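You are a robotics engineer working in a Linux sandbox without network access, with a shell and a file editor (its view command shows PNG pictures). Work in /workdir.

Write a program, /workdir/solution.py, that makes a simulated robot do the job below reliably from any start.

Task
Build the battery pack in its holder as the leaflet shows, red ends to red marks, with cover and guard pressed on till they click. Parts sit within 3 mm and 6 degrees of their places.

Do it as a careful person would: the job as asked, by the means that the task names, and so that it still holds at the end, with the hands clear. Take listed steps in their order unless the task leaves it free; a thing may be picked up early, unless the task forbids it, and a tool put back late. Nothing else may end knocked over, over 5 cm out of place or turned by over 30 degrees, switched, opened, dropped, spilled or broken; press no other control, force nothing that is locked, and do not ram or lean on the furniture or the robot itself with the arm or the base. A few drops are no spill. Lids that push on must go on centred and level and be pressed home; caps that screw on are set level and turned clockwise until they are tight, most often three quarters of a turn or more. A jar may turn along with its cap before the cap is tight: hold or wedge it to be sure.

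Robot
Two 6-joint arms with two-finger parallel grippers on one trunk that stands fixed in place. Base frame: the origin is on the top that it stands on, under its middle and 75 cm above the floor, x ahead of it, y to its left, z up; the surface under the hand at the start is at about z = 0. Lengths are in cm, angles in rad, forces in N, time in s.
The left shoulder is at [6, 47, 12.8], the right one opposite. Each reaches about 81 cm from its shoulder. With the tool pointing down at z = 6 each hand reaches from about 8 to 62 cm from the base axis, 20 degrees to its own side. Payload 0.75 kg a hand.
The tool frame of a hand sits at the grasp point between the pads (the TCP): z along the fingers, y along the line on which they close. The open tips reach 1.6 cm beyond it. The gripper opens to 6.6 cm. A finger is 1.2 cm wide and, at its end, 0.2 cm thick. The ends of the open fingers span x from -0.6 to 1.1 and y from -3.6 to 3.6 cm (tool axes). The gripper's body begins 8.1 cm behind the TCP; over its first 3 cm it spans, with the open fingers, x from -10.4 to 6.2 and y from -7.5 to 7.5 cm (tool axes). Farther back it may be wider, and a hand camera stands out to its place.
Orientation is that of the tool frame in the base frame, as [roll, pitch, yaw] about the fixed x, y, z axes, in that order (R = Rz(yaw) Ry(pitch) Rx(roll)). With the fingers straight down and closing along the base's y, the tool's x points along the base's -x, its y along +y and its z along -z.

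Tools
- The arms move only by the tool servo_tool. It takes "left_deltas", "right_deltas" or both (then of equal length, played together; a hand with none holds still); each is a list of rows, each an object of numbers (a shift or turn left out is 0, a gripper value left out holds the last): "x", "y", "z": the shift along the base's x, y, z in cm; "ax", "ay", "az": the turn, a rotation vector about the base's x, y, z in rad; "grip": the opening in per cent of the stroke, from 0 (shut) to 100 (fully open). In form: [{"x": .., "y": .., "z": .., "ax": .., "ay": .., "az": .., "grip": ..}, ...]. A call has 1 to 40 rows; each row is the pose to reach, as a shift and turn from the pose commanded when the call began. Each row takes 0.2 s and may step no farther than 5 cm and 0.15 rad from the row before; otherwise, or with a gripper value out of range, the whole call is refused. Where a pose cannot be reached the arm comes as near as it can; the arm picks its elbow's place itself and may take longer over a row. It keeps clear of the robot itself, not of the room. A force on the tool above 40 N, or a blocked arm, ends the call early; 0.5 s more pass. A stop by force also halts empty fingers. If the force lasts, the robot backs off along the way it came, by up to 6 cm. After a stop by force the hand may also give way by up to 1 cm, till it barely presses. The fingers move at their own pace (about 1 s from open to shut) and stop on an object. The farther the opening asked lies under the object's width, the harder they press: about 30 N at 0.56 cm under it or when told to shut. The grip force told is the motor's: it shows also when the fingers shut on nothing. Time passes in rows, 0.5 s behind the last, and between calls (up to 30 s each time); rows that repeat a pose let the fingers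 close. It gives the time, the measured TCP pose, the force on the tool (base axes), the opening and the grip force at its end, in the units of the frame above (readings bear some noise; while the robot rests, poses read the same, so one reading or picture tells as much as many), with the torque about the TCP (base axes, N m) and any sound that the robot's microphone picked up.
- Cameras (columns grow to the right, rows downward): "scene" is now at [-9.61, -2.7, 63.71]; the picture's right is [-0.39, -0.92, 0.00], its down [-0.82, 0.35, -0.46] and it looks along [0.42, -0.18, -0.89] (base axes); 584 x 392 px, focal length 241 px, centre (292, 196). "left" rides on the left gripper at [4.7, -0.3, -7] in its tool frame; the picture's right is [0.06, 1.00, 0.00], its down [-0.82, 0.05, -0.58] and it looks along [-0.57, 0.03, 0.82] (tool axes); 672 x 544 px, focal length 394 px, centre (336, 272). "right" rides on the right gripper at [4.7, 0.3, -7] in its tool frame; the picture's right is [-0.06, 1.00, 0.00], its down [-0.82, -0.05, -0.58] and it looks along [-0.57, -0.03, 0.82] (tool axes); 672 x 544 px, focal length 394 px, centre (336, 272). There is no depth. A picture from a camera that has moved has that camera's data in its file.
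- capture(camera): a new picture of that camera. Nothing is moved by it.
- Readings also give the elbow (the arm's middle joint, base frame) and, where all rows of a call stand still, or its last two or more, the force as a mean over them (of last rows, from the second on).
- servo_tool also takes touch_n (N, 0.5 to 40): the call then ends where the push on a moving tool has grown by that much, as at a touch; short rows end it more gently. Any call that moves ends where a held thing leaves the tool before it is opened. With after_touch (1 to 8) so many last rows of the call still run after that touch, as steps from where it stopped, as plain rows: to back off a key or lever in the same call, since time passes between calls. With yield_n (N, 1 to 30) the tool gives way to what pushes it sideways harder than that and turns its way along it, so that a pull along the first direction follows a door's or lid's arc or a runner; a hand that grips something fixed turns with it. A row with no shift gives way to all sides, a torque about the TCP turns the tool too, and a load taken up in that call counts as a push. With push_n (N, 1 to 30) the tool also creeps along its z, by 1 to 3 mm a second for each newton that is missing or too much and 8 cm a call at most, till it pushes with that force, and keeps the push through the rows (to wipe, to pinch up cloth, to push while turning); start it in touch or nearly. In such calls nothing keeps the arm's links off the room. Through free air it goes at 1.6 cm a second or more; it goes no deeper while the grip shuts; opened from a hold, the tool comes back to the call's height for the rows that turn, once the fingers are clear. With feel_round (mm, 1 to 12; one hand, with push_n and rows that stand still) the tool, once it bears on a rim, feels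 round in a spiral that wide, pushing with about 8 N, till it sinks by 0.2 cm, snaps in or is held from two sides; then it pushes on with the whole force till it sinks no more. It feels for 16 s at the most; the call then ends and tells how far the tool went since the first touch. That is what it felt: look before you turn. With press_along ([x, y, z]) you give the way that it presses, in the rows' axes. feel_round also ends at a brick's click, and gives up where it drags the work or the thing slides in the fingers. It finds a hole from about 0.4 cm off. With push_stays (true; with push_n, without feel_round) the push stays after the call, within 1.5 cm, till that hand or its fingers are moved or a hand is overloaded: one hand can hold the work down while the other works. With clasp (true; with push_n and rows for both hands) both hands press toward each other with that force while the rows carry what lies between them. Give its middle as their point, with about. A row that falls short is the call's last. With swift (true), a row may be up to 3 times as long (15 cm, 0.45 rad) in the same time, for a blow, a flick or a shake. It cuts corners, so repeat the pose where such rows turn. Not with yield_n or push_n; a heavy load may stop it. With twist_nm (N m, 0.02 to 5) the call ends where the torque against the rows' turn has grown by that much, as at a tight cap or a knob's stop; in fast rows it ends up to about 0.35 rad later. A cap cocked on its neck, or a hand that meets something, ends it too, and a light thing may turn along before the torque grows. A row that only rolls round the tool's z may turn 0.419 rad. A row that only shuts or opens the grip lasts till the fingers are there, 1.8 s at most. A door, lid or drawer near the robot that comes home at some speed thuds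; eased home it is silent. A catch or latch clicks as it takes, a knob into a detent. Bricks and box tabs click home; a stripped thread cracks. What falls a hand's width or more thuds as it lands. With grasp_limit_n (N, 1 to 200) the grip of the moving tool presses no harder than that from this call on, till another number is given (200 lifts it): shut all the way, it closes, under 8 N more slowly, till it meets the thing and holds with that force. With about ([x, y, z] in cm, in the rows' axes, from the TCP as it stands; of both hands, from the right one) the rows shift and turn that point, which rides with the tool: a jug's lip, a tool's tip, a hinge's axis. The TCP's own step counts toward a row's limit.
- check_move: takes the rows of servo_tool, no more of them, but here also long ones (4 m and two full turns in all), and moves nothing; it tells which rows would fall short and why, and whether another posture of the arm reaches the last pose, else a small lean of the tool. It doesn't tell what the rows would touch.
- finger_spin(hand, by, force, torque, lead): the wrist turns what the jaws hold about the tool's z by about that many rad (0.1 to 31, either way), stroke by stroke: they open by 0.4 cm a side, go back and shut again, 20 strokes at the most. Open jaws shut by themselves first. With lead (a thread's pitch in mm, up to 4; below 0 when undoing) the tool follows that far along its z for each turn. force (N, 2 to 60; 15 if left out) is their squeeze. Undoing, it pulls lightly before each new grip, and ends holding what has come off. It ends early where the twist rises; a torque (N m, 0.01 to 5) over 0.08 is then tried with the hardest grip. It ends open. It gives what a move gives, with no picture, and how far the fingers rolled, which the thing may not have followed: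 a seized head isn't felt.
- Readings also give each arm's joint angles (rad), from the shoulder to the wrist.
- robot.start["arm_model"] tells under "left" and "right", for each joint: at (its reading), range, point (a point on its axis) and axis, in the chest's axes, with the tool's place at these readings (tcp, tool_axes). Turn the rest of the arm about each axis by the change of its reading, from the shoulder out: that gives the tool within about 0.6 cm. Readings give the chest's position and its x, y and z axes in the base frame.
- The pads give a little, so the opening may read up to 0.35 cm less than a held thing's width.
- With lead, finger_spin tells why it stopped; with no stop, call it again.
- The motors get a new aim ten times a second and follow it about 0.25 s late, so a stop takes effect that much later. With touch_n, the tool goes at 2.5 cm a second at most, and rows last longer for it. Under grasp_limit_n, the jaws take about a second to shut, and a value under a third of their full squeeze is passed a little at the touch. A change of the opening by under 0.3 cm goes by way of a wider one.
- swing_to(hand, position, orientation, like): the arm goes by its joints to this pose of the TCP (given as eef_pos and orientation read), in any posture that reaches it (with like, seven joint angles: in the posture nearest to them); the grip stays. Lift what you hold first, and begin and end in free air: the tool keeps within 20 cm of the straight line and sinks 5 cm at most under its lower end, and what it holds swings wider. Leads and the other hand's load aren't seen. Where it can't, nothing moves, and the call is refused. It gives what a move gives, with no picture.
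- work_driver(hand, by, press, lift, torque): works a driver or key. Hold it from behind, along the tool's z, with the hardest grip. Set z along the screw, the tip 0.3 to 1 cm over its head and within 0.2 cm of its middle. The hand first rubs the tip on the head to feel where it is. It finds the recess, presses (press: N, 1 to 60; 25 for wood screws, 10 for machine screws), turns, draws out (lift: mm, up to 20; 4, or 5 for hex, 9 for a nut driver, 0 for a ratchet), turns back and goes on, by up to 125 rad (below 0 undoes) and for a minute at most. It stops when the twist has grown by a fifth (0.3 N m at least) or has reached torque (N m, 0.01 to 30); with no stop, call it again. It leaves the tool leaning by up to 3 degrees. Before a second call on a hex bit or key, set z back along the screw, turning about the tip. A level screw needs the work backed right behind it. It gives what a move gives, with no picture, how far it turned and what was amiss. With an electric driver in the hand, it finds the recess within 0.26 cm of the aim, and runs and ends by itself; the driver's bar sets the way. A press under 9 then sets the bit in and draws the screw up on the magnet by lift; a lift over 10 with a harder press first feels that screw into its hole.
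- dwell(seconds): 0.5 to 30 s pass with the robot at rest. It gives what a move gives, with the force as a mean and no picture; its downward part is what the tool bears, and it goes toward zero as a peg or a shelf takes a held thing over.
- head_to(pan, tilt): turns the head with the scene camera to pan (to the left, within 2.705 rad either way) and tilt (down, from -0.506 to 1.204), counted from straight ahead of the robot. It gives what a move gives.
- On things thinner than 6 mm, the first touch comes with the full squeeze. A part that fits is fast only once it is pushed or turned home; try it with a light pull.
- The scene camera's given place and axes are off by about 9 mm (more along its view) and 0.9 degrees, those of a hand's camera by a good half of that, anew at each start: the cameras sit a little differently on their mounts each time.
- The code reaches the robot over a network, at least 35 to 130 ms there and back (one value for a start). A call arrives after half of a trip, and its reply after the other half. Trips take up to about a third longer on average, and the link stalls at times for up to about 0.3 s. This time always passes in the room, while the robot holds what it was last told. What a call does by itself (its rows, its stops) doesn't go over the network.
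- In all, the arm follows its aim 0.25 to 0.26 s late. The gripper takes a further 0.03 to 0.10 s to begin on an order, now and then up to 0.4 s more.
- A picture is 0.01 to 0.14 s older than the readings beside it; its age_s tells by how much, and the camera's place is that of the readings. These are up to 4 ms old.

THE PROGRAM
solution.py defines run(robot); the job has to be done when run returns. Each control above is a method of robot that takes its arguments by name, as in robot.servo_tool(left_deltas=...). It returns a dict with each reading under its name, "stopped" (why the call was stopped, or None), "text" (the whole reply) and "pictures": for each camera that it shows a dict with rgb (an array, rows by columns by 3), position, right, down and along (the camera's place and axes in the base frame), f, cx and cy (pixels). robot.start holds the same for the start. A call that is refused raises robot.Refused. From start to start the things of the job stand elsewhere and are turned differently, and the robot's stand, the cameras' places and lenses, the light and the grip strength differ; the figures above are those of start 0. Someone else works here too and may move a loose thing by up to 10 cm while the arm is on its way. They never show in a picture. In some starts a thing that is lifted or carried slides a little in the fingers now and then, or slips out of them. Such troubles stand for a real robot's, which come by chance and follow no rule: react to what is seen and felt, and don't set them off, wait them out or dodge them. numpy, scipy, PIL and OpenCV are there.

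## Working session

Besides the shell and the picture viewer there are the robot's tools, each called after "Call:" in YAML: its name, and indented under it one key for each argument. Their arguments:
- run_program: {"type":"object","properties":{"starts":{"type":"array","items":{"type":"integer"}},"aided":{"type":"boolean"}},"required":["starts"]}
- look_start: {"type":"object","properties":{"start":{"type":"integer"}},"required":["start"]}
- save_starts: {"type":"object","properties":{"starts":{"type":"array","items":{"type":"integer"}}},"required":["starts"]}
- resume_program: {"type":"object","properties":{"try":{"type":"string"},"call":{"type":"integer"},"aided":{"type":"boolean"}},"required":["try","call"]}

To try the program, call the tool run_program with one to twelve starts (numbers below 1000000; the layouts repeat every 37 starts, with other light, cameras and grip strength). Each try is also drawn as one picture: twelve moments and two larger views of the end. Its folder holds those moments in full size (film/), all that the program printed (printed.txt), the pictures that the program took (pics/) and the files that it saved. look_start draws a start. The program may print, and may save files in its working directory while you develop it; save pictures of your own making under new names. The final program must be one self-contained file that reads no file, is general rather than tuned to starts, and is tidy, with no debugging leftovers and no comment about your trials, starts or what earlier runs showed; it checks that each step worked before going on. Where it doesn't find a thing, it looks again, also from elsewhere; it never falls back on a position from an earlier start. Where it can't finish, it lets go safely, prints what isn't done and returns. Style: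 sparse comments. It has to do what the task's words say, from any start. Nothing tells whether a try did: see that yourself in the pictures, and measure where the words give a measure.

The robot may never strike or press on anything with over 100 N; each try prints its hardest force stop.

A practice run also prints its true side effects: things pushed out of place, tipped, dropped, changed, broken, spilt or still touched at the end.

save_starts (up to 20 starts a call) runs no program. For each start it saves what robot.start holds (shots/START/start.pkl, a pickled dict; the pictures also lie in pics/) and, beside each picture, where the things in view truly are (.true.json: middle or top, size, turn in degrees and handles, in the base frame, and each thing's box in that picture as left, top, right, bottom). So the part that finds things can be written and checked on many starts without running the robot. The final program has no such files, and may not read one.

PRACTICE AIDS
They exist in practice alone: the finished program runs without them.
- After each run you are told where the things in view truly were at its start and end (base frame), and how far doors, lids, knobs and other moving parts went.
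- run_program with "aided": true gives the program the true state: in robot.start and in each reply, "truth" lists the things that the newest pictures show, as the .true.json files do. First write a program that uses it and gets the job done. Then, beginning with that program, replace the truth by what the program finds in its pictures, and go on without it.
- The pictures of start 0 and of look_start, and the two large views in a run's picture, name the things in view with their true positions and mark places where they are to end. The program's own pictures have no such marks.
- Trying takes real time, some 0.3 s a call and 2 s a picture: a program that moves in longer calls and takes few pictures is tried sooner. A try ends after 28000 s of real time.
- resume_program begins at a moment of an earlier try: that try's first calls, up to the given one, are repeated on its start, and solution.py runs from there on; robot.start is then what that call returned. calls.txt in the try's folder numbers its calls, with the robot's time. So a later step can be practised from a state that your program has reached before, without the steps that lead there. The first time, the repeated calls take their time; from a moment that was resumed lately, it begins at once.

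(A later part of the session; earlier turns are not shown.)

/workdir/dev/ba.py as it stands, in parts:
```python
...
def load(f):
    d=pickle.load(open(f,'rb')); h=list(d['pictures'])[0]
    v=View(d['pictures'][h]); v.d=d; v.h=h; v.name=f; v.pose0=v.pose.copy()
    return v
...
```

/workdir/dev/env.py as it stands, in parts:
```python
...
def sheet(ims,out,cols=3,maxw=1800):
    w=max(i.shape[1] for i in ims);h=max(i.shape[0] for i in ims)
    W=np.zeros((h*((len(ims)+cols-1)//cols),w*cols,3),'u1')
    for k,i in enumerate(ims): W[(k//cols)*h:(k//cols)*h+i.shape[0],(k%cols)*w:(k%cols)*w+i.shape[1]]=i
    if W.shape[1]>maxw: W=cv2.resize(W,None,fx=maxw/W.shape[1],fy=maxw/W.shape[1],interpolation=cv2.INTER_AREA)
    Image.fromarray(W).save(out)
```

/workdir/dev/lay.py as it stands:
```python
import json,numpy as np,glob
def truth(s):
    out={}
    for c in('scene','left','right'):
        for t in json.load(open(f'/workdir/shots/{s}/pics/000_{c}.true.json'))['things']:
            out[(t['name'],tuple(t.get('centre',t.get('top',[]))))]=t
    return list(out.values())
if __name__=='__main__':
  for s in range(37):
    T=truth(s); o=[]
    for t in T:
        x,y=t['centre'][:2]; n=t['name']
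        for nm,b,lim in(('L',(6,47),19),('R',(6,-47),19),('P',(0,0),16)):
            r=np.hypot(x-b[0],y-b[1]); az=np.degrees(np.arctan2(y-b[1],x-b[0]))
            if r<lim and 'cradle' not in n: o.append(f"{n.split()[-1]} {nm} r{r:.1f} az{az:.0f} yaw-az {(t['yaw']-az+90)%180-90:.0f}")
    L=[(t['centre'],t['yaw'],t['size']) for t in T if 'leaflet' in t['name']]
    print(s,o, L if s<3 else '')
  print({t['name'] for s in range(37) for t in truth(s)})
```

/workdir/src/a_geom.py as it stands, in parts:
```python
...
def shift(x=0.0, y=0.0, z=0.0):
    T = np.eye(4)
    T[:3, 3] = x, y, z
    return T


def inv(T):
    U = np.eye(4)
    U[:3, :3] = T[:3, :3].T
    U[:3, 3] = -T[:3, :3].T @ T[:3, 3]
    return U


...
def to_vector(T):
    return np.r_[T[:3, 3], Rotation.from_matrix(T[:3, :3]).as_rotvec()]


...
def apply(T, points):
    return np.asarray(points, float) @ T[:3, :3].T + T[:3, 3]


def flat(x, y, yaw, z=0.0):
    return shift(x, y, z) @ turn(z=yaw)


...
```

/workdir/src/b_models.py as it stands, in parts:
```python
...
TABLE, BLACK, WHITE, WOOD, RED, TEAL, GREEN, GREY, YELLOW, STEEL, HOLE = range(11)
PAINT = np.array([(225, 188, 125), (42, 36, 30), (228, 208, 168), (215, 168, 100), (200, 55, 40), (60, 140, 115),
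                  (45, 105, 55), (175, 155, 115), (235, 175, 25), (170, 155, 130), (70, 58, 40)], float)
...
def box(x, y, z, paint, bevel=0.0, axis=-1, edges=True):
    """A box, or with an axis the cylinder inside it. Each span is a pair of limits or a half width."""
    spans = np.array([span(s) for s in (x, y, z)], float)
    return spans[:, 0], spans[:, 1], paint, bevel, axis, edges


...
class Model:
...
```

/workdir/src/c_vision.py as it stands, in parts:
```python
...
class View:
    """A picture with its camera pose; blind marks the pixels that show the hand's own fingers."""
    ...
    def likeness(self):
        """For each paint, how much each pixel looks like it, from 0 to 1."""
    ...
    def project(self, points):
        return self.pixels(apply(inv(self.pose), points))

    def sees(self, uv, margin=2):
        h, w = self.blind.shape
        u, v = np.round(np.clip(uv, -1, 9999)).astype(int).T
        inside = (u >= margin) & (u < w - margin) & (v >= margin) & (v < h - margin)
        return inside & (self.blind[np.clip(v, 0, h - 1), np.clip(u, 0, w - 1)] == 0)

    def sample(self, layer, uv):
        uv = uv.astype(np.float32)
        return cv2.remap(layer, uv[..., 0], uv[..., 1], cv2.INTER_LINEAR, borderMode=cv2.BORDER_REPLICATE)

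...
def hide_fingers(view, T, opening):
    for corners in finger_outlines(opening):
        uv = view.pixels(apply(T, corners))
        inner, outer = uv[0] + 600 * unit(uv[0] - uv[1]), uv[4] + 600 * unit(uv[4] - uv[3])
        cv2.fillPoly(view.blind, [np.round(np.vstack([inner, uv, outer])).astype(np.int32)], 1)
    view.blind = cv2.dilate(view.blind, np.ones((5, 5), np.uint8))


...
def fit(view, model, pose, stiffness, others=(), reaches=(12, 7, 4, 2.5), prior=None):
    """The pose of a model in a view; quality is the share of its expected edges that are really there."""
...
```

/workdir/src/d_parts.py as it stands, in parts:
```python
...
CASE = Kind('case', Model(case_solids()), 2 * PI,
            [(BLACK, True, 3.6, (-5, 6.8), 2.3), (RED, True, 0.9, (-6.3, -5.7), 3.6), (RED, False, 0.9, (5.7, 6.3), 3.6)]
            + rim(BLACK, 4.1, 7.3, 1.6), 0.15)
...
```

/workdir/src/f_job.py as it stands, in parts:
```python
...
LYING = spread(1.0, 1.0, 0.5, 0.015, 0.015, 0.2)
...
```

View /workdir/runs/012_start1/film.png

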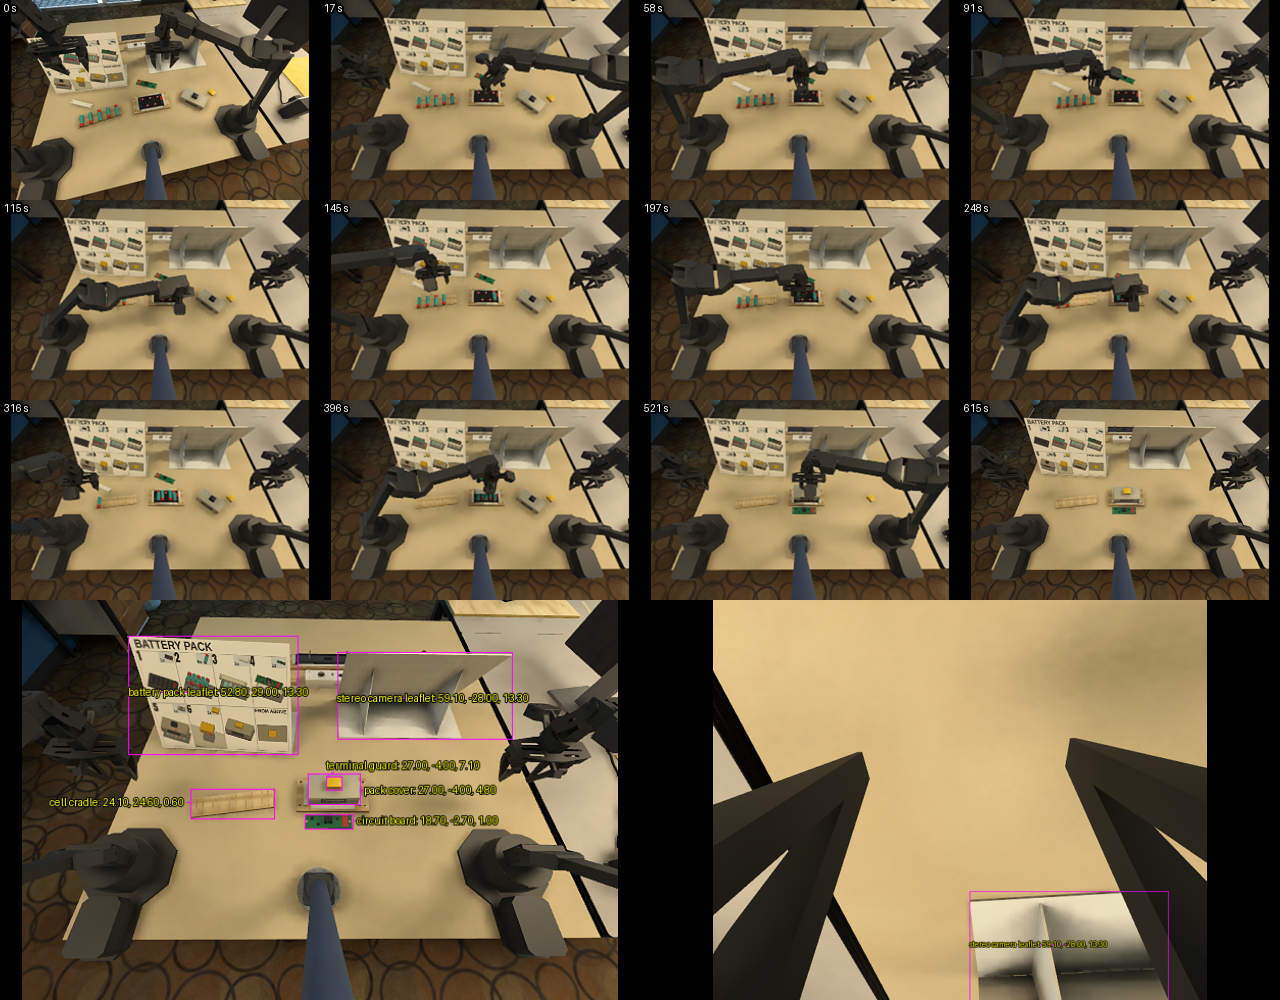

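```bash
cd /workdir; R=runs/012_start1; ls $R | grep -i "inspect\|peek" | tr '\n' ' '; cat dev/mont.py; python3 dev/mont.py tmp/m.jpg 2 0 1.0 $R/f027_039* $R/f033_048* $R/f039_057* $R/f051_075*
```

```text
f014_019_peek_cell.jpg f015_021_inspect_cell.jpg f020_028_peek_cell.jpg f021_030_inspect_cell.jpg f026_037_peek_cell.jpg f027_039_inspect_cell.jpg f032_046_peek_cell.jpg f033_048_inspect_cell.jpg f038_055_peek_cell.jpg f039_057_inspect_cell.jpg f044_064_peek_clamp.jpg f045_066_inspect_clamp.jpg f050_073_peek_board.jpg f051_075_inspect_board.jpg f056_082_peek_cover.jpg f057_084_inspect_cover.jpg f062_091_peek_guard.jpg f063_093_inspect_guard.jpg import sys
from PIL import Image
def mont(files,out,cols=3,rot=0,scale=1):
    ims=[Image.open(f).convert('RGB') for f in files]
    if rot: ims=[i.rotate(rot) for i in ims]
    if scale!=1: ims=[i.resize((int(i.width*scale),int(i.height*scale)),Image.LANCZOS) for i in ims]
    w=max(i.width for i in ims);h=max(i.height for i in ims)
    W=Image.new('RGB',(w*cols,h*((len(ims)+cols-1)//cols)))
    for k,i in enumerate(ims): W.paste(i,((k%cols)*w,(k//cols)*h))
    W.save(out)
if __name__=='__main__':
    mont(sys.argv[5:],sys.argv[1],int(sys.argv[2]),int(sys.argv[3]),float(sys.argv[4]))
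```

View /workdir/tmp/m.jpg

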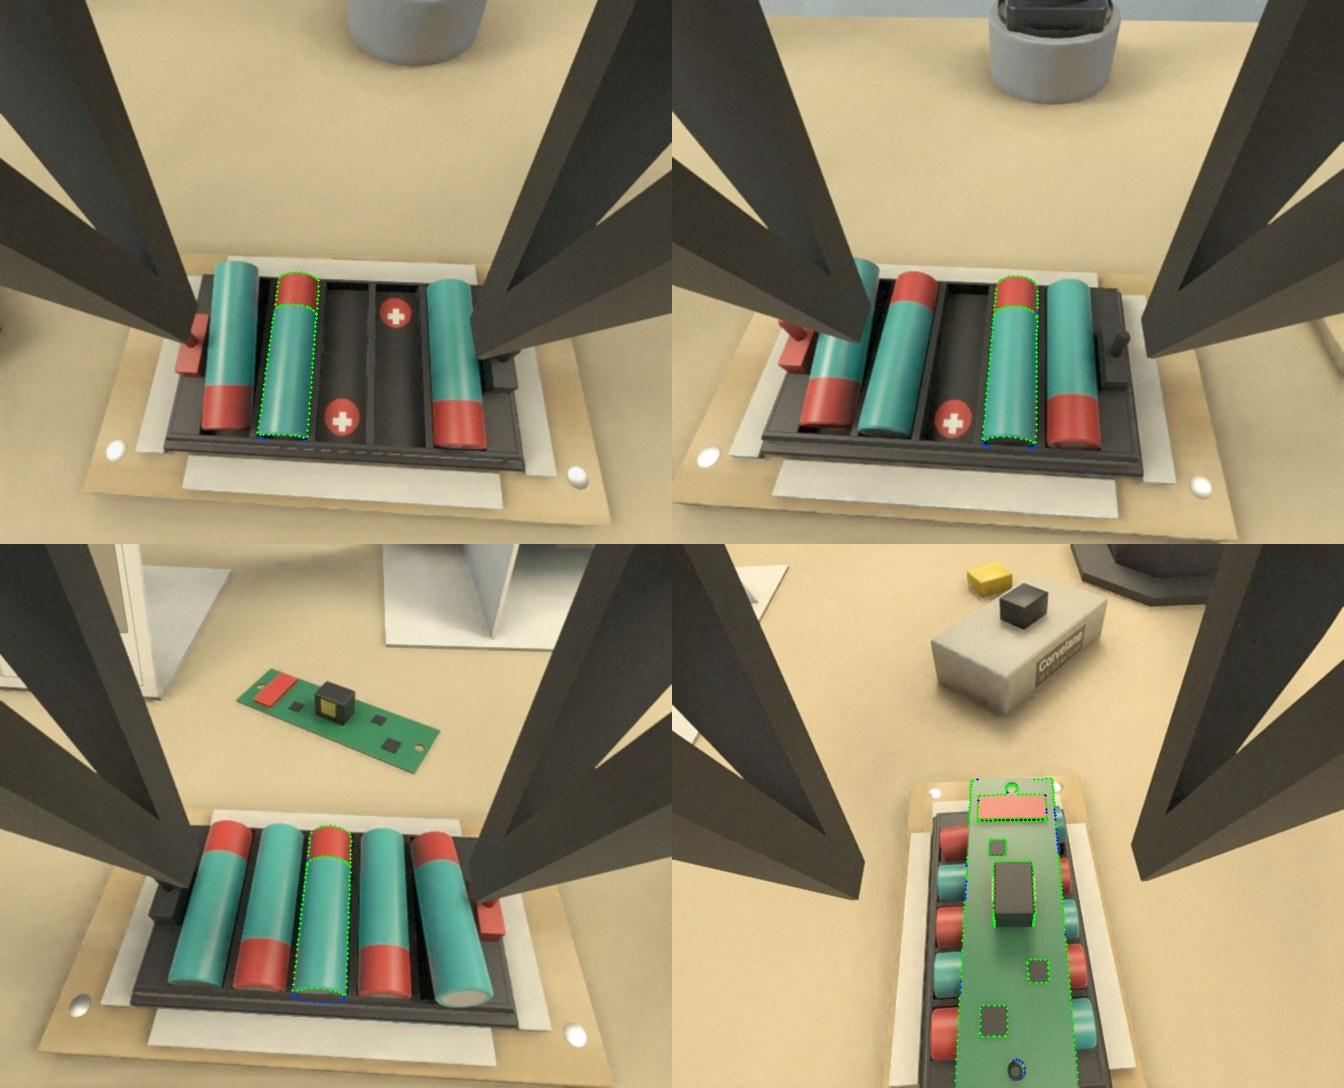

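```bash
cd /workdir; ls shots | head -3; python3 -c "
import json,glob
f=sorted(glob.glob('shots/1/pics/*scene*.true.json'))[0]
d=json.load(open(f))
print(json.dumps(d)[:2500])
"; R=runs/012_start1; head -c 600 $R/calls.txt; python3 dev/mont.py tmp/m.jpg 3 0 0.75 $R/f054_078* $R/f055_080* $R/f057_084* $R/f058_085* $R/f060_087* $R/f063_093*
```

```text
0
1
10
{"time_s": 0.0, "things": [{"name": "battery cell", "centre": [22.8, 33.8, 1.7], "size": [1.8, 1.8, 6.5], "yaw": -82.0, "tilt": 90, "foot_top_z": [0.7, 2.7], "box": [134, 225, 143, 250]}, {"name": "battery cell", "centre": [23.5, 29.2, 1.7], "size": [1.8, 1.8, 6.5], "yaw": -82.0, "tilt": 90, "foot_top_z": [0.7, 2.7], "box": [152, 220, 161, 244]}, {"name": "battery cell", "centre": [24.1, 24.6, 1.7], "size": [1.8, 1.8, 6.5], "yaw": -82.0, "tilt": 90, "foot_top_z": [0.7, 2.7], "box": [169, 215, 179, 238]}, {"name": "battery cell", "centre": [24.8, 20.1, 1.7], "size": [1.8, 1.8, 6.5], "yaw": -82.0, "tilt": 90, "foot_top_z": [0.7, 2.7], "box": [185, 210, 196, 233]}, {"name": "battery cell", "centre": [25.4, 15.5, 1.7], "size": [1.8, 1.8, 6.5], "yaw": -82.0, "tilt": 90, "foot_top_z": [0.7, 2.7], "box": [202, 205, 213, 228]}, {"name": "cell clamp", "centre": [34.2, 35.4, 0.5], "size": [13.3, 2.4, 0.9], "yaw": -116.0, "tilt": 0, "foot_top_z": [0.0, 0.9], "box": [115, 195, 162, 213]}, {"name": "circuit board", "centre": [41.3, -3.5, 1.0], "size": [13.3, 4.2, 2.0], "yaw": 63.0, "tilt": 0, "foot_top_z": [0.0, 2.0], "box": [244, 156, 286, 174]}, {"name": "pack cover", "centre": [23.9, -29.2, 2.8], "size": [14.2, 7.8, 5.6], "yaw": 47.0, "tilt": 0, "foot_top_z": [0.0, 5.6], "box": [331, 171, 387, 216]}, {"name": "terminal guard", "centre": [26.3, -42.3, 0.8], "size": [3.9, 3.3, 1.6], "yaw": 27.0, "tilt": 0, "foot_top_z": [0.0, 1.6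], "box": [385, 174, 402, 189]}, {"name": "lower pack case", "centre": [27.0, -4.0, 3.3], "size": [14.2, 7.8, 4.1], "yaw": -90.0, "tilt": 0, "foot_top_z": [1.2, 5.3], "box": [249, 184, 300, 216]}, {"name": "cell cradle", "centre": [24.1, 24.7, 0.6], "size": [23.0, 6.0, 1.1], "yaw": -82.0, "tilt": 0, "foot_top_z": [0.0, 1.1], "box": [131, 207, 218, 252]}, {"name": "battery pack leaflet", "centre": [52.8, 29.0, 13.3], "size": [42.0, 19.3, 26.5], "yaw": -93.0, "tilt": 0, "foot_top_z": [0.0, 26.5], "box": [30, 63, 228, 184]}, {"name": "stereo camera leaflet", "centre": [59.1, -28.0, 13.3], "size": [42.0, 19.3, 26.5], "yaw": 90.0, "tilt": 0, "foot_top_z": [0.0, 26.5], "box": [263, 48, 410, 145]}]}
1 0.2 s check_move
2 4.1 s servo_tool
3 5.1 s servo_tool
4 5.3 s check_move
5 9.6 s servo_tool
6 10.6 s servo_tool
7 11.9 s head_to
8 12.1 s capture
9 12.7 s check_move
10 17.4 s servo_tool
11 18.4 s servo_tool
12 18.6 s capture
13 21.2 s check_move
14 25.6 s servo_tool
15 26.7 s servo_tool
16 26.8 s capture
17 27.7 s check_move
18 34.9 s servo_tool
19 35.9 s servo_tool
20 36.1 s capture
21 37.1 s check_move
22 41.6 s servo_tool
23 42.6 s servo_tool
24 42.7 s capture
25 43.8 s check_move
26 50.6 s servo_tool
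27 53.1 s servo_tool
28 53.2 s check_move
29 58.5 s servo_tool
30 59.5 s servo_tool
31
```

View /workdir/tmp/m.jpg

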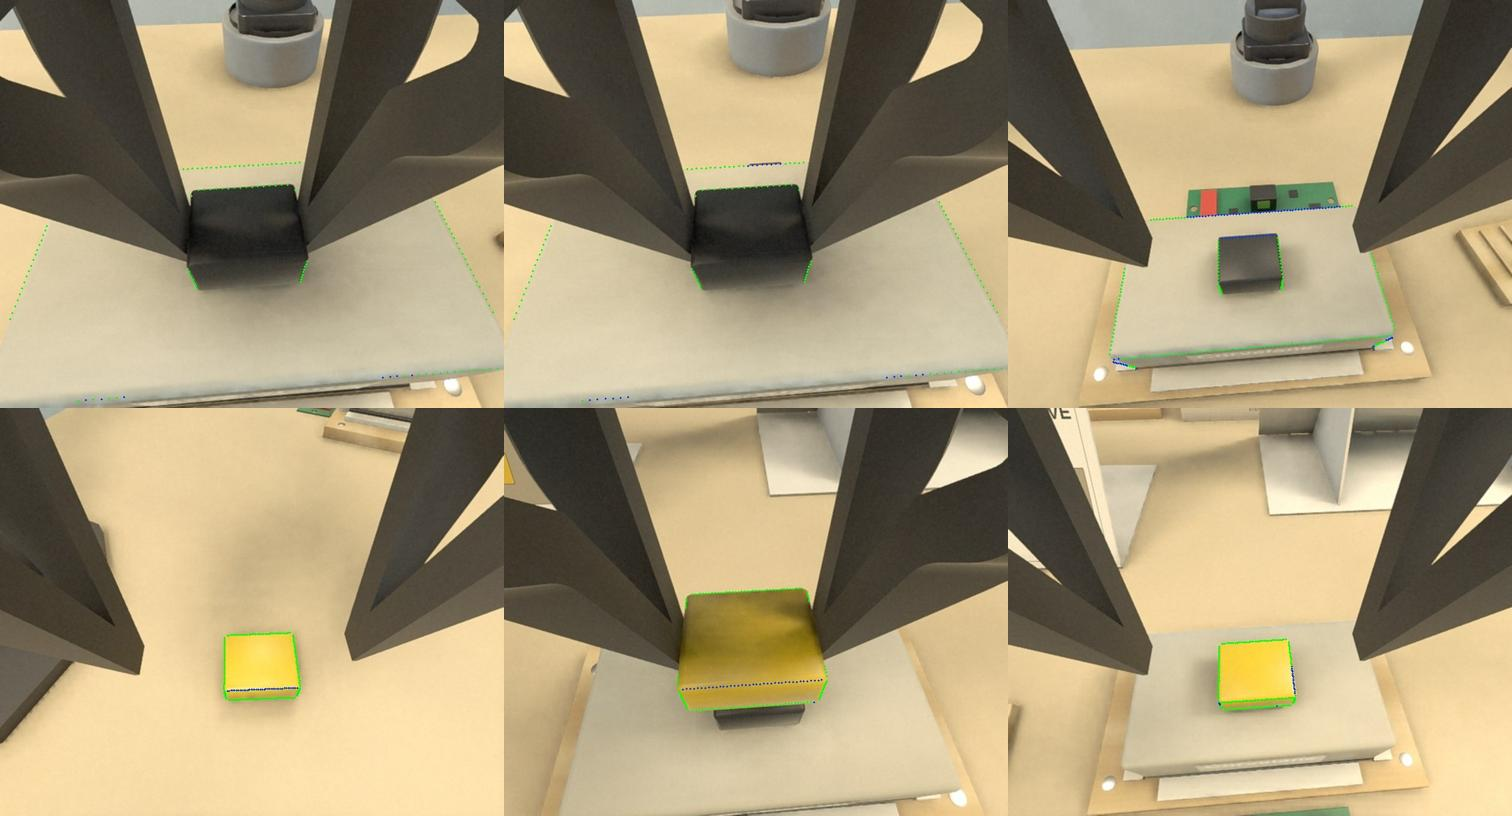

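```bash
cd /workdir; R=runs/012_start1; ls $R/film; awk '$2>480 && $2<522' $R/calls.txt | tr '\n' ';'; echo; sed -n 296,316p $R/printed.txt | cut -c1-170; python3 dev/mont.py tmp/m.jpg 3 0 0.75 $R/f051_074* $R/f052_076* $R/f053_077*
```

```text
00_0s.png
01_17s.png
02_58s.png
03_91s.png
04_115s.png
05_145s.png
06_197s.png
07_248s.png
08_316s.png
09_396s.png
10_521s.png
11_615s.png
379 480.7 s servo_tool;380 481.8 s servo_tool;381 482.8 s servo_tool;382 483.0 s capture;383 485.1 s servo_tool;384 486.9 s servo_tool;385 487.1 s check_move;386 489.0 s servo_tool;387 489.1 s capture;388 490.9 s check_move;389 491.1 s check_move;390 494.7 s servo_tool;391 495.8 s servo_tool;392 495.9 s capture;393 496.5 s check_move;394 496.7 s check_move;395 498.1 s servo_tool;396 498.2 s capture;397 499.4 s servo_tool;398 500.5 s servo_tool;399 501.5 s servo_tool;400 502.6 s servo_tool;401 503.6 s servo_tool;402 505.4 s servo_tool;403 506.9 s servo_tool;404 507.1 s check_move;405 514.1 s servo_tool;406 517.4 s servo_tool;407 518.4 s servo_tool;408 519.5 s servo_tool;409 519.6 s capture;410 521.4 s servo_tool;
 489.0 inspect board q=0.89 n=336 f051_075 at [26.   -3.39  5.06] d [-0.43 -0.04  0.27 -2.23  0.36 -3.23]
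 489.0 FAILED board
 489.0 plan cover right 0.03 pick [-0.37  0.    5.75 -3.14  0.    0.  ] width 3.16 True
 495.8 locate cover q=0.55 n=250 f052_076 at [ 23.73 -28.61   0.01] d [ 0.84 -1.04  0.01  0.27 -0.17  3.24]
 495.8 plan cover right 0.0 pick [-0.37  0.    5.75 -3.14  0.    0.  ] width 3.16 True
 498.1 locate cover q=0.85 n=195 f053_077 at [ 23.77 -28.65  -0.04] d [-0.06  0.01 -0.06 -0.08  0.17  0.11]
 499.4   settle 0 [-0.04  0.03  0.06  0.08 -0.07 -0.1 ]
 500.5   creep [-0.05  0.05 -1.8   0.11 -0.04 -0.09] F [ 0.2 -0.6  3. ] w 4.78
 501.5   creep [-0.05 -0.05 -1.19 -0.22  0.01 -0.03] F [-0.3  1.5  2.6] w 4.78
 502.6   creep [ 0.01  0.08 -0.63 -0.23  0.    0.04] F [-0.1  1.   2.3] w 4.78
 503.6   creep [-0.02  0.02  0.01  0.39 -0.1   0.11] F [-0.4 -0.4  3.6] w 4.78
 505.4 grasp cover left -0.01 width 3.11 [-0.01  0.    0.03  0.47 -0.02  0.17]
 519.5 held cover q=0.92 n=125 f054_078 at [26.39 -3.3   4.84] d [ 0.    0.04 -0.02  0.55 -0.16 -0.26]
 519.5 case q=0.52 n=19 f054_079 at [26.37 -3.35  0.  ] d [-0.05  0.01  0.   -0.01 -0.    0.05]
 521.4   creep [ 0.11  0.   -1.22 -0.67 -0.12 -0.19] F [-1.2 -3.3 -1.2] w 3.11
 522.4   creep [ 0.    0.1  -0.69  0.07  0.03 -0.26] F [-0.8 -3.6 -1. ] w 3.11
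 523.4   creep [-0.06 -0.12 -0.34 -0.12  0.07  0.28] F [ 0.  -1.6 -0.8] w 3.11
 524.5   creep [ 0.01 -0.02 -0.02  0.04  0.03  0.03] F [0.4 0.6 0.8] w 3.11
 524.5 held cover q=0.83 n=125 f055_080 at [26.41 -3.34  3.6 ] d [-0.    0.   -0.    0.01  0.01 -0.  ]
 524.5 case q=0.55 n=18 f055_081 at [26.4  -3.36  0.02] d [-0.03 -0.    0.02  0.03 -0.01  0.03]
 524.5   settle 0 [ 0.01 -0.02 -0.02  0.03  0.02  0.03]
```

View /workdir/tmp/m.jpg

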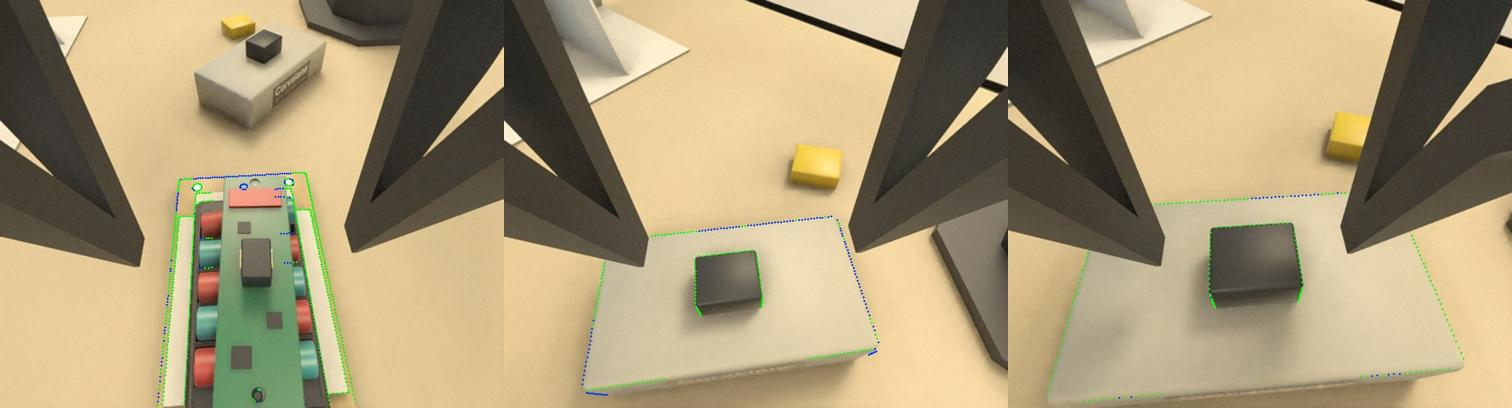

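```bash
cd /workdir; R=runs/012_start1; grep " case q" $R/printed.txt | cut -c1-120; grep -A14 "524.5   settle" $R/printed.txt | cut -c1-120; grep -A14 "579.8   settle" $R/printed.txt | cut -c1-120
```

```text
 115.8 case q=0.79 n=255 f012_016 at [26.89 -4.36 -0.03] d [-0.01 -0.09 -0.03  0.14 -0.05 -0.04]
 123.8 case q=0.75 n=216 f013_018 at [26.92 -4.35 -0.02] d [-0.   -0.02 -0.02  0.12  0.03  0.06]
 140.1 case q=0.86 n=646 f015_020 at [26.95 -4.33  0.03] d [ 0.02  0.    0.03 -0.27 -0.38 -0.  ]
 170.3 case q=0.79 n=462 f018_025 at [26.93 -4.32 -0.05] d [ 0.01  0.01 -0.05  0.01 -0.12 -0.02]
 178.1 case q=0.84 n=381 f019_027 at [26.93 -4.3  -0.06] d [ 0.    0.04 -0.06  0.15 -0.28  0.06]
 198.8 case q=0.85 n=807 f021_029 at [26.9  -4.33  0.  ] d [-0.02  0.01  0.   -0.19 -0.23 -0.1 ]
 227.2 case q=0.76 n=451 f024_034 at [26.92 -4.33 -0.02] d [ 0.01  0.01 -0.02  0.    0.05 -0.02]
 234.0 case q=0.76 n=277 f025_036 at [26.94 -4.31  0.  ] d [ 0.02  0.02  0.   -0.02  0.07 -0.04]
 259.0 case q=0.69 n=618 f027_038 at [26.95 -4.34  0.01] d [ 0.03 -0.02  0.01  0.36 -0.15 -0.13]
 283.2 case q=0.61 n=368 f030_043 at [26.83 -4.35  0.01] d [-0.09 -0.02  0.01  0.55  0.32 -0.15]
 291.7 case q=0.62 n=252 f031_045 at [26.94 -4.36  0.03] d [ 0.03 -0.03  0.03  0.57  0.39  0.11]
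 309.6 case q=0.68 n=464 f033_047 at [26.9  -4.3   0.01] d [-0.01  0.04  0.01 -0.66  0.22  0.03]
 338.6 case q=0.70 n=365 f036_052 at [26.85 -4.31 -0.02] d [-0.07  0.01 -0.02 -0.47  0.26 -0.14]
 346.7 case q=0.61 n=274 f037_054 at [26.89 -4.27 -0.  ] d [-0.02  0.02 -0.   -0.37 -0.1  -0.28]
 368.6 case q=0.70 n=412 f039_056 at [26.89 -4.22 -0.  ] d [-0.    0.04 -0.   -0.29  0.18 -0.01]
 396.6 case q=0.88 n=244 f042_061 at [26.89 -4.29 -0.01] d [ 0.   -0.03 -0.01  0.05 -0.77  0.11]
 404.7 case q=0.85 n=225 f043_063 at [26.87 -4.28 -0.02] d [-0.01 -0.   -0.02  0.02 -0.79  0.03]
 429.0 case q=0.81 n=628 f045_065 at [26.92 -4.25  0.01] d [ 0.04  0.    0.01  0.03 -0.35  0.09]
 468.5 case q=0.91 n=236 f048_070 at [26.42 -3.43 -0.01] d [ 0.02 -0.   -0.01 -0.02 -0.3  -0.05]
 473.7 case q=0.90 n=205 f049_072 at [26.41 -3.43  0.03] d [ 0.01 -0.    0.03 -0.08 -0.51 -0.06]
 489.0 case q=0.80 n=614 f051_074 at [26.42 -3.36  0.05] d [ 0.02  0.05  0.05  0.06 -0.04 -0.  ]
 519.5 case q=0.52 n=19 f054_079 at [26.37 -3.35  0.  ] d [-0.05  0.01  0.   -0.01 -0.    0.05]
 524.5 case q=0.55 n=18 f055_081 at [26.4  -3.36  0.02] d [-0.03 -0.    0.02  0.03 -0.01  0.03]
 547.5 case q=0.63 n=150 f057_083 at [26.39 -3.31  0.02] d [-0.03  0.05  0.02 -0.14  0.09 -0.08]
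 574.0 case q=0.61 n=209 f060_088 at [26.43 -3.38  0.06] d [ 0.   -0.04  0.06 -0.05  0.22  0.16]
 579.8 case q=0.60 n=246 f061_090 at [26.41 -3.36  0.08] d [-0.03 -0.02  0.08 -0.06 -0.09  0.29]
 606.5 case q=0.71 n=371 f063_092 at [26.51 -3.33  0.07] d [ 0.06 -0.01  0.07  0.24 -1.04  0.4 ]
 524.5   settle 0 [ 0.01 -0.02 -0.02  0.03  0.02  0.03]
 526.5   creep [ 0.08  0.05 -0.32  0.1  -0.09  0.05] F [0.5 1.7 1.3] w 3.11
 527.5   creep [ 0.02 -0.04 -0.08 -0.02  0.03  0.08] F [0.8 0.2 1.2] w 3.11
 528.6   creep [ 0.02 -0.03  0.01 -0.02  0.03  0.09] F [0.9 1.4 2.1] w 3.11
 529.6   creep [ 0.05  0.01 -1.64 -0.02  0.03  0.1 ] F [0.4 1.1 1.9] w 3.11
 530.6   creep [ 0.01 -0.03 -1.37 -0.02 -0.07  0.01] F [0.5 0.9 2.7] w 3.11
 531.7   creep [ 0.04 -0.01 -1.15 -0.01 -0.07  0.03] F [0.8 1.3 1.8] w 3.11
 532.7   creep [ 0.03 -0.   -0.9  -0.01 -0.06  0.05] F [-0.2  0.5  2.2] w 3.11
 533.7   creep [ 0.04  0.   -0.77 -0.01 -0.06  0.06] F [ 0.2 -2.3  5.2] w 3.11
 534.8 REPLY None ['heard: snap']
 534.8   creep [-0.02 -0.07 -0.68 -0.18  0.06  0.08] F [-0.2  0.7 11.1] w 3.11
 535.8   creep [-0.02 -0.07 -0.67 -0.18  0.06  0.08] F [ 0.4  0.5 16.1] w 3.11
 536.9   creep [-0.03 -0.06 -0.67 -0.53  0.22  0.1 ] F [-0.7  0.5 19.3] w 3.11
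 537.9   creep [-0.04 -0.06 -0.66 -0.65  0.22  0.05] F [-0.7 -2.6 18.8] w 3.11
 538.9   creep [-0.05 -0.06 -0.65 -0.83  0.33 -0.  ] F [-1.4 -4.1 21.8] w 3.11
 579.8   settle 0 [-0.01 -0.02 -0.01 -0.05 -0.09 -0.1 ]
 582.4   creep [-0.03 -0.03 -0.34 -0.06 -0.14 -0.2 ] F [0.4 1.4 1.8] w 3.78
 583.4   creep [-0.03  0.06 -0.   -0.03  0.08  0.25] F [1.5 2.1 4.8] w 3.78
 584.5   creep [-0.06  0.03 -1.78 -0.14  0.19  0.36] F [1.2 0.7 7.2] w 3.78
 585.5   creep [-0.11  0.08 -1.48 -0.15  0.26  0.28] F [1.  2.  2.9] w 3.78
 586.6   creep [-0.11  0.03 -1.18 -0.03  0.16  0.31] F [0.8 0.7 2.2] w 3.78
 587.6   creep [-0.1   0.06 -0.92 -0.15  0.28  0.22] F [1.1 3.  3.9] w 3.78
 588.7   creep [-0.09  0.08 -0.76 -0.26  0.28  0.24] F [1.2 1.7 2.4] w 3.78
 589.7 REPLY None ['heard: snap']
 589.7   creep [-0.1   0.02 -0.56 -0.31  0.28  0.25] F [1.7 2.9 3.7] w 3.78
 590.8   creep [-0.1   0.02 -0.56 -0.31  0.28  0.25] F [ 0.7  1.1 11.4] w 3.78
 591.8   creep [-0.11  0.02 -0.55 -0.43  0.4   0.25] F [-0.3  1.8 15.4] w 3.78
 592.9   creep [-0.12  0.01 -0.55 -0.43  0.4   0.25] F [ 0.3  1.5 18. ] w 3.78
 593.9   creep [-0.13 -0.01 -0.55 -0.66  0.45  0.24] F [-1.4 -0.6 19.7] w 3.78
 595.0   creep [-0.15 -0.03 -0.54 -0.84  0.56  0.24] F [-0.2 -2.3 21.1] w 3.8
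```

```bash
cd /workdir; cp solution.py tmp/solution_012.py; cat > solution.py <<'E'
def run(robot):
    s = robot.start
    print(s['text'])
    robot.capture(camera='scene')
    robot.capture(camera='right')
E
```

```text
(no output)
```

Call:
resume_program:
  try: "012_start1"
  call: 405

```text
start 1: the program ran to its end; ended at 515 s after 2 calls; force stops 0; side effects: cells cover is still touched; picture: runs/013_start1/film.png
truly, at the start (base frame, cm): battery cell middle [22.8, 33.8, 1.7], turned -82.0 degrees; battery cell middle [23.5, 29.2, 1.7], turned -82.0 degrees; battery cell middle [24.1, 24.6, 1.7], turned -82.0 degrees; battery cell middle [24.8, 20.1, 1.7], turned -82.0 degrees; battery cell middle [25.4, 15.5, 1.7], turned -82.0 degrees; cell clamp middle [34.2, 35.4, 0.5], turned -116.0 degrees; circuit board middle [41.3, -3.5, 1.0], turned 63.0 degrees; pack cover middle [23.9, -29.2, 2.8], turned 47.0 degrees; terminal guard middle [26.3, -42.3, 0.8], turned 27.0 degrees; lower pack case middle [27.0, -4.0, 3.3], turned -90.0 degrees; cell cradle middle [24.1, 24.7, 0.6], turned -82.0 degrees; battery pack leaflet middle [52.8, 29.0, 13.3], turned -93.0 degrees; stereo camera leaflet middle [59.1, -28.0, 13.3], turned 90.0 degrees
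truly, at the end (base frame, cm): battery cell middle [26.9, -3.9, 2.9], turned 90.0 degrees; battery cell middle [26.9, -1.8, 2.9], turned -90.0 degrees; battery cell middle [26.9, -6.2, 2.9], turned 90.0 degrees; battery cell middle [26.9, 0.5, 2.9], turned 90.0 degrees; battery cell middle [26.8, -8.6, 3.3], turned -88.0 degrees; cell clamp middle [27.0, -4.0, 4.6], turned 90.0 degrees; circuit board middle [26.6, -4.0, 6.1], turned -93.0 degrees; pack cover middle [26.2, -11.0, 10.1], turned -148.0 degrees; terminal guard middle [26.3, -42.3, 0.8], turned 27.0 degrees; lower pack case middle [27.0, -4.0, 3.3], turned -90.0 degrees; cell cradle middle [24.1, 24.6, 0.6], turned -82.0 degrees; battery pack leaflet middle [52.8, 29.0, 13.3], turned -93.0 degrees; stereo camera leaflet middle [59.1, -28.0, 13.3], turned 90.0 degrees
time: 514.1
left_eef_pos: [24.46, 47.61, 14.37]
left_orientation: [3.115, -0.033, 3.138]
left_wrist_force: [-0.4, 0.2, -0.3]
left_ft_torque: [0.04, 0.01, 0.0]
left_gripper_width: 6.58
left_grasp_force: 0.0
left_joint angles: [-0.003, -0.527, 0.0, 2.347, -0.028, 1.354, -0.002]
left_elbow: [-4.0, 47.02, 41.71]
right_eef_pos: [26.62, -10.67, 12.66]
right_orientation: [3.089, -0.087, -0.969]
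right_wrist_force: [-3.0, -7.0, -2.9]
right_ft_torque: [0.15, -0.04, -0.02]
right_gripper_width: 3.11
right_grasp_force: 32.7
right_joint angles: [1.08, 0.293, 0.0, 1.522, -0.056, 1.412, -1.08]
right_elbow: [12.8, -34.31, 39.81]
right joints allow a turn about the tool's z of: [4.014, -1.92]
chest position: [0.01, -0.0, 12.79]
chest axes: [[1.0, 0.0, 0.0], [0.0, 1.0, 0.0], [0.0, 0.0, 1.0]]
head pan, tilt: [0.0, 1.08]
```

```bash
cd /workdir; cat dev/env.py; cat > dev/t_guard.py <<'E'
import sys; sys.path.insert(0,'/workdir/dev')
from env import *
import pickle
def load(n,run='012_start1'):
    d=pickle.load(open(f'/workdir/runs/{run}/v{n:03d}.pk','rb'))
    v=View(d['raw'],d['table']); v.pose=d['pose']
    if d['mount'] is not None: hide_fingers(v,inv(d['mount']),d['opening'])
    return v,d
if __name__=='__main__':
  for hx,hy,h,b in ((1.65,1.95,1.55,.12),(1.65,1.95,1.6,.2),(1.65,1.95,1.6,.3),(1.62,1.92,1.58,.15),(1.62,1.92,1.58,.08),(1.6,1.9,1.58,.08)):
    m=Model([box(hx,hy,(0,h),YELLOW,b)],0.1)
    out=[]
    for n,p in ((58,flat(26.41,-41.55,np.radians(27+90))),(59,flat(26.41,-41.55,np.radians(27+90))),(63,None)):
        v,d=load(n)
        if p is None: p=d['case']@shift(z=6.3)
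        f=fit(v,m,p,LYING,[],(18,10,6,3.5,2.5))
        out.append((round(f.quality,2),to_vector(inv(p)@f.pose)[:3].round(2)))
    print(hx,hy,h,b,out)
E
python3 dev/t_guard.py
```

```text
import sys,glob,pickle,json,time
for f in sorted(glob.glob('/workdir/src/*.py')): exec(compile(open(f).read(),f,'exec'))
from PIL import Image
sys.path.insert(0,'/workdir/dev')
from lay import truth
np.set_printoptions(linewidth=200,suppress=True,precision=3)
NAMES={'cell':'battery cell','clamp':'cell clamp','board':'circuit board','cover':'pack cover','guard':'terminal guard','case':'lower pack case'}
def sheet(ims,out,cols=3,maxw=1800):
    w=max(i.shape[1] for i in ims);h=max(i.shape[0] for i in ims)
    W=np.zeros((h*((len(ims)+cols-1)//cols),w*cols,3),'u1')
    for k,i in enumerate(ims): W[(k//cols)*h:(k//cols)*h+i.shape[0],(k%cols)*w:(k%cols)*w+i.shape[1]]=i
    if W.shape[1]>maxw: W=cv2.resize(W,None,fx=maxw/W.shape[1],fy=maxw/W.shape[1],interpolation=cv2.INTER_AREA)
    Image.fromarray(W).save(out)
1.65 1.95 1.55 0.12 [(np.float64(0.8), array([ 0.  , -0.  , -0.23])), (np.float64(0.75), array([-0.02, -0.01, -0.22])), (np.float64(0.69), array([ 0.1 , -0.02, -0.25]))]
1.65 1.95 1.6 0.2 [(np.float64(0.8), array([-0.04,  0.  , -0.16])), (np.float64(0.73), array([-0.05, -0.01, -0.16])), (np.float64(0.79), array([ 0.08, -0.03, -0.19]))]
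1.65 1.95 1.6 0.3 [(np.float64(0.8), array([-0.11,  0.  ,  0.01])), (np.float64(0.76), array([-0.09, -0.01, -0.05])), (np.float64(0.8), array([ 0.06, -0.03, -0.11]))]
1.62 1.92 1.58 0.15 [(np.float64(0.8), array([-0.12,  0.01,  0.01])), (np.float64(0.73), array([-0.1 , -0.01, -0.05])), (np.float64(0.72), array([-0.02, -0.03,  0.02]))]
1.62 1.92 1.58 0.08 [(np.float64(0.8), array([-0.06,  0.  , -0.13])), (np.float64(0.72), array([-0.07, -0.01, -0.15])), (np.float64(0.67), array([-0.04, -0.03, -0.03]))]
1.6 1.9 1.58 0.08 [(np.float64(0.8), array([-0.14,  0.01,  0.03])), (np.float64(0.72), array([-0.12, -0.01, -0.04])), (np.float64(0.67), array([-0.1 , -0.03,  0.13]))]
```

```bash
cd /workdir; cat > dev/t_cover.py <<'E'
import sys; sys.path.insert(0,'/workdir/dev')
from t_guard import *
for hx,hy,h,b,top in ((3.92,7.1,3.78,.25,5.58),(3.9,7.1,3.78,.25,5.58),(3.87,7.07,3.78,.25,5.58),(3.9,7.1,3.7,.25,5.58),(3.9,7.1,3.8,.4,5.6),(3.9,7.1,3.7,.15,5.6),(3.9,7.1,3.6,.15,5.6),(3.9,7.1,3.6,.05,5.6)):
    m=Model([box(hx, hy, (0, h), GREY, b), box(1.29, 1.58, (3.5, top), BLACK, 0.13), box(hx+.005, 3.49, (0.66, 3.03), HOLE, edges=False)])
    out=[]
    for n,p in ((52,flat(23.73,-28.61,np.radians(47+90))),(53,flat(23.77,-28.65,np.radians(47+90))),(57,None),(63,None)):
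        v,d=load(n); o=[]
        if p is None: p=d['case']@shift(z=2.0); o=[(CASE.model,d['case'])]
        f=fit(v,m,p,LYING,o,(18,10,6,3.5,2.5))
        out.append(f'{f.quality:.2f} {(to_vector(inv(p)@f.pose)*[1,1,1,57,57,57]).round(2)[:5]}')
    print(hx,hy,h,b,top,*out)
v,d=load(52); v2,_=load(57); v3,_=load(63)
ims=[np.clip(x.relative*x.table,0,255).astype('u1')[::-1,::-1][200:] for x in (v,v2,v3)]
ims+=[np.clip((x.tones-1/3)*600+128,0,255).astype('u1')[::-1,::-1][200:] for x in (v,v2,v3)]
sheet(ims,'tmp/m.png',3)
E
python3 dev/t_cover.py
```

```text
3.92 7.1 3.78 0.25 5.58 0.55 [-0.01 -0.    0.01  0.27 -0.17] 0.85 [-0.01  0.   -0.04  0.18  0.01] 0.68 [-0.08 -0.   -0.08  0.03  1.46] 0.70 [ 0.05 -0.04 -0.12 -0.25 -1.22]
3.9 7.1 3.78 0.25 5.58 0.53 [0.   0.03 0.07 0.55 0.07] 0.77 [-0.02  0.01 -0.04  0.23  0.19] 0.68 [-0.07 -0.   -0.07  0.01  1.62] 0.71 [ 0.06 -0.04 -0.1  -0.32 -1.29]
3.87 7.07 3.78 0.25 5.58 0.49 [-0.    0.02  0.12  0.46  0.38] 0.78 [-0.02  0.    0.    0.21  0.32] 0.66 [-0.03 -0.   -0.   -0.02  1.68] 0.71 [ 0.05 -0.03 -0.02 -0.13 -1.55]
3.9 7.1 3.7 0.25 5.58 0.59 [-0.05 -0.01  0.07  0.18  0.66] 0.85 [-0.02  0.    0.04  0.2   0.53] 0.69 [-0.06 -0.    0.01 -0.05  1.54] 0.70 [ 0.06 -0.04 -0.03 -0.16 -1.08]
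3.9 7.1 3.8 0.4 5.6 0.54 [-0.    0.03  0.16  0.5   0.74] 0.79 [-0.01  0.    0.04  0.21  0.6 ] 0.62 [-0.03 -0.    0.03 -0.04  1.89] 0.68 [ 0.05 -0.05  0.03 -0.44 -1.94]
3.9 7.1 3.7 0.15 5.6 0.60 [-0.06 -0.02 -0.02  0.11  0.32] 0.89 [-0.03  0.   -0.04  0.17  0.32] 0.71 [-0.06 -0.   -0.08 -0.01  1.02] 0.71 [ 0.07 -0.04 -0.13 -0.18 -0.9 ]
3.9 7.1 3.6 0.15 5.6 0.61 [-0.1  -0.04  0.02 -0.1   0.92] 0.81 [-0.03 -0.    0.06  0.16  0.36] 0.71 [-0.05 -0.   -0.   -0.02  0.58] 0.72 [ 0.07 -0.04 -0.03 -0.17 -0.87]
3.9 7.1 3.6 0.05 5.6 0.60 [-0.1  -0.04 -0.06 -0.13  0.5 ] 0.82 [-0.04 -0.01 -0.01  0.12  0.52] 0.72 [-0.07 -0.   -0.07 -0.03  0.49] 0.74 [ 0.07 -0.04 -0.11 -0.3  -0.34]
```

View /workdir/tmp/m.png

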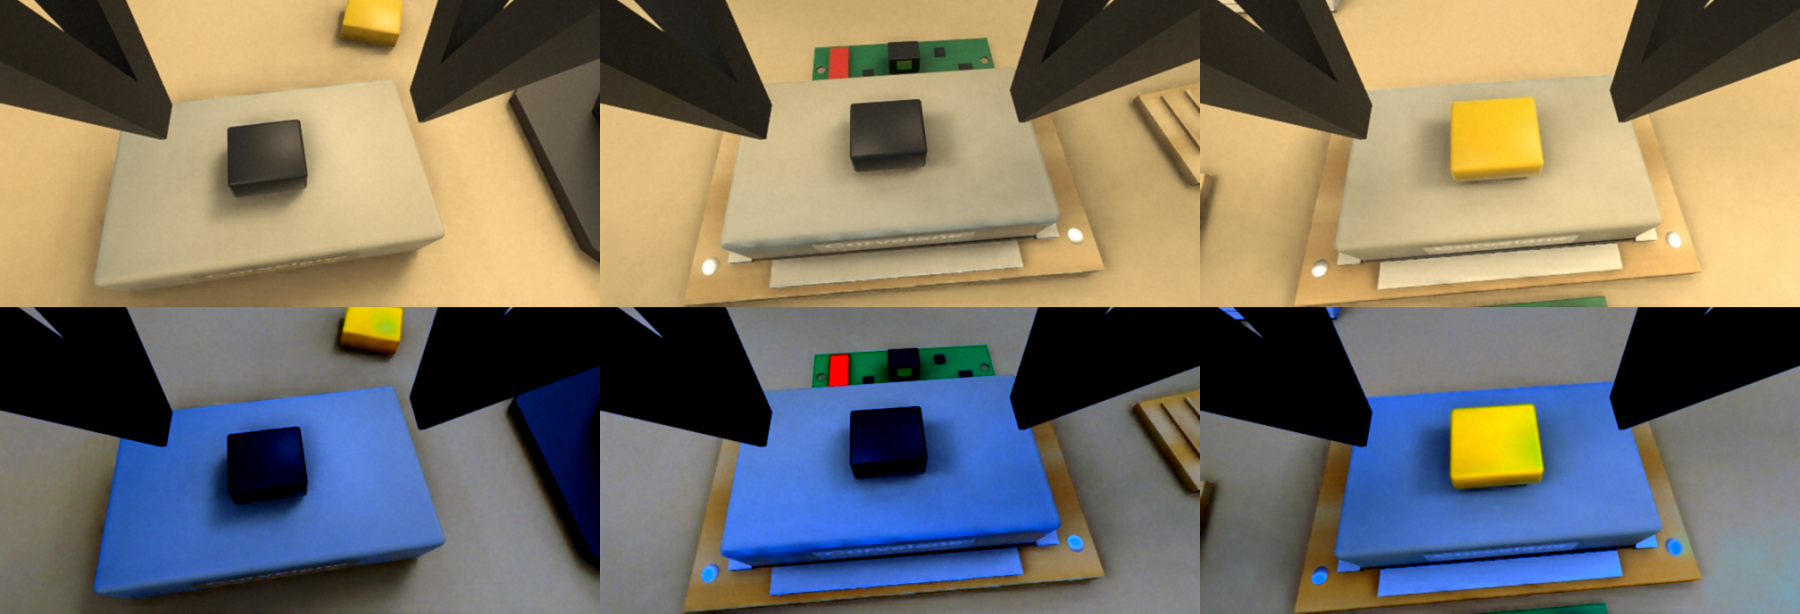

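```bash
cd /workdir; cat > dev/t_cover2.py <<'E'
import sys; sys.path.insert(0,'/workdir/dev')
from t_guard import *
import env
for n,p in ((52,flat(23.73,-28.61,np.radians(47+90))),(53,flat(23.77,-28.65,np.radians(47+90))),(57,None),(63,None)):
    v,d=load(n)
    if p is None: p=d['case']@shift(z=2.0)
    uv=v.project(apply(p,[(x,y,3.75) for x in (-3,3) for y in (-6,-4,4,6)])); uv=uv[v.sees(uv)]
    print(n,(v.sample(v.relative,uv[None])[0].mean(0)*PAINT[TABLE]).round())
r=[]
for s in range(0,37):
    try: st=pickle.load(open(f'shots/{s}/start.pkl','rb'))
    except Exception: continue
    for cam in ('left','right'):
        t=json.load(open(glob.glob(f'shots/{s}/pics/*{cam}*.true.json')[0]))['things']
        c=[x for x in t if x['name']=='pack cover']
        if not c: continue
        v=View(st['pictures'][cam]); b=c[0]['box']
        reg=v.relative[max(b[1],0):b[3],max(b[0],0):b[2]].reshape(-1,3); w=v.likeness()[WHITE][max(b[1],0):b[3],max(b[0],0):b[2]].ravel()>0.9
        if w.sum()>800: r.append((np.median(reg[w],0)*PAINT[TABLE]).round())
print(np.array(r), np.mean(r,0))
for g in ((175,155,115),(195,175,135),(205,185,143)):
    PAINT[GREY]=g
    m=Model([box(3.9, 7.1, (0, 3.7), GREY, .15), box(1.29, 1.58, (3.5, 5.6), BLACK, 0.13), box(3.905, 3.49, (0.66, 3.03), HOLE, edges=False)])
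    out=[]
    for n,p in ((52,flat(23.73,-28.61,np.radians(47+90))),(53,flat(23.77,-28.65,np.radians(47+90))),(57,None),(63,None)):
        v,d=load(n); o=[]
        if p is None: p=d['case']@shift(z=2.0); o=[(CASE.model,d['case'])]
        f=fit(v,m,p,LYING,o,(18,10,6,3.5,2.5))
        out.append(f'{f.quality:.2f} {f.count} {(to_vector(inv(p)@f.pose)*[1,1,1,57,57,57]).round(2)[:5]}')
    print(g,*out)
E
python3 dev/t_cover2.py
```

```text
52 [200. 181. 137.]
53 [189. 170. 130.]
57 [203. 184. 143.]
63 [201. 183. 141.]Traceback (most recent call last):
  File "/workdir/dev/t_cover2.py", line 17, in <module>
    v=View(st['pictures'][cam]); b=c[0]['box']
                                   ~~~~^^^^^^^
KeyError: 'box'
```

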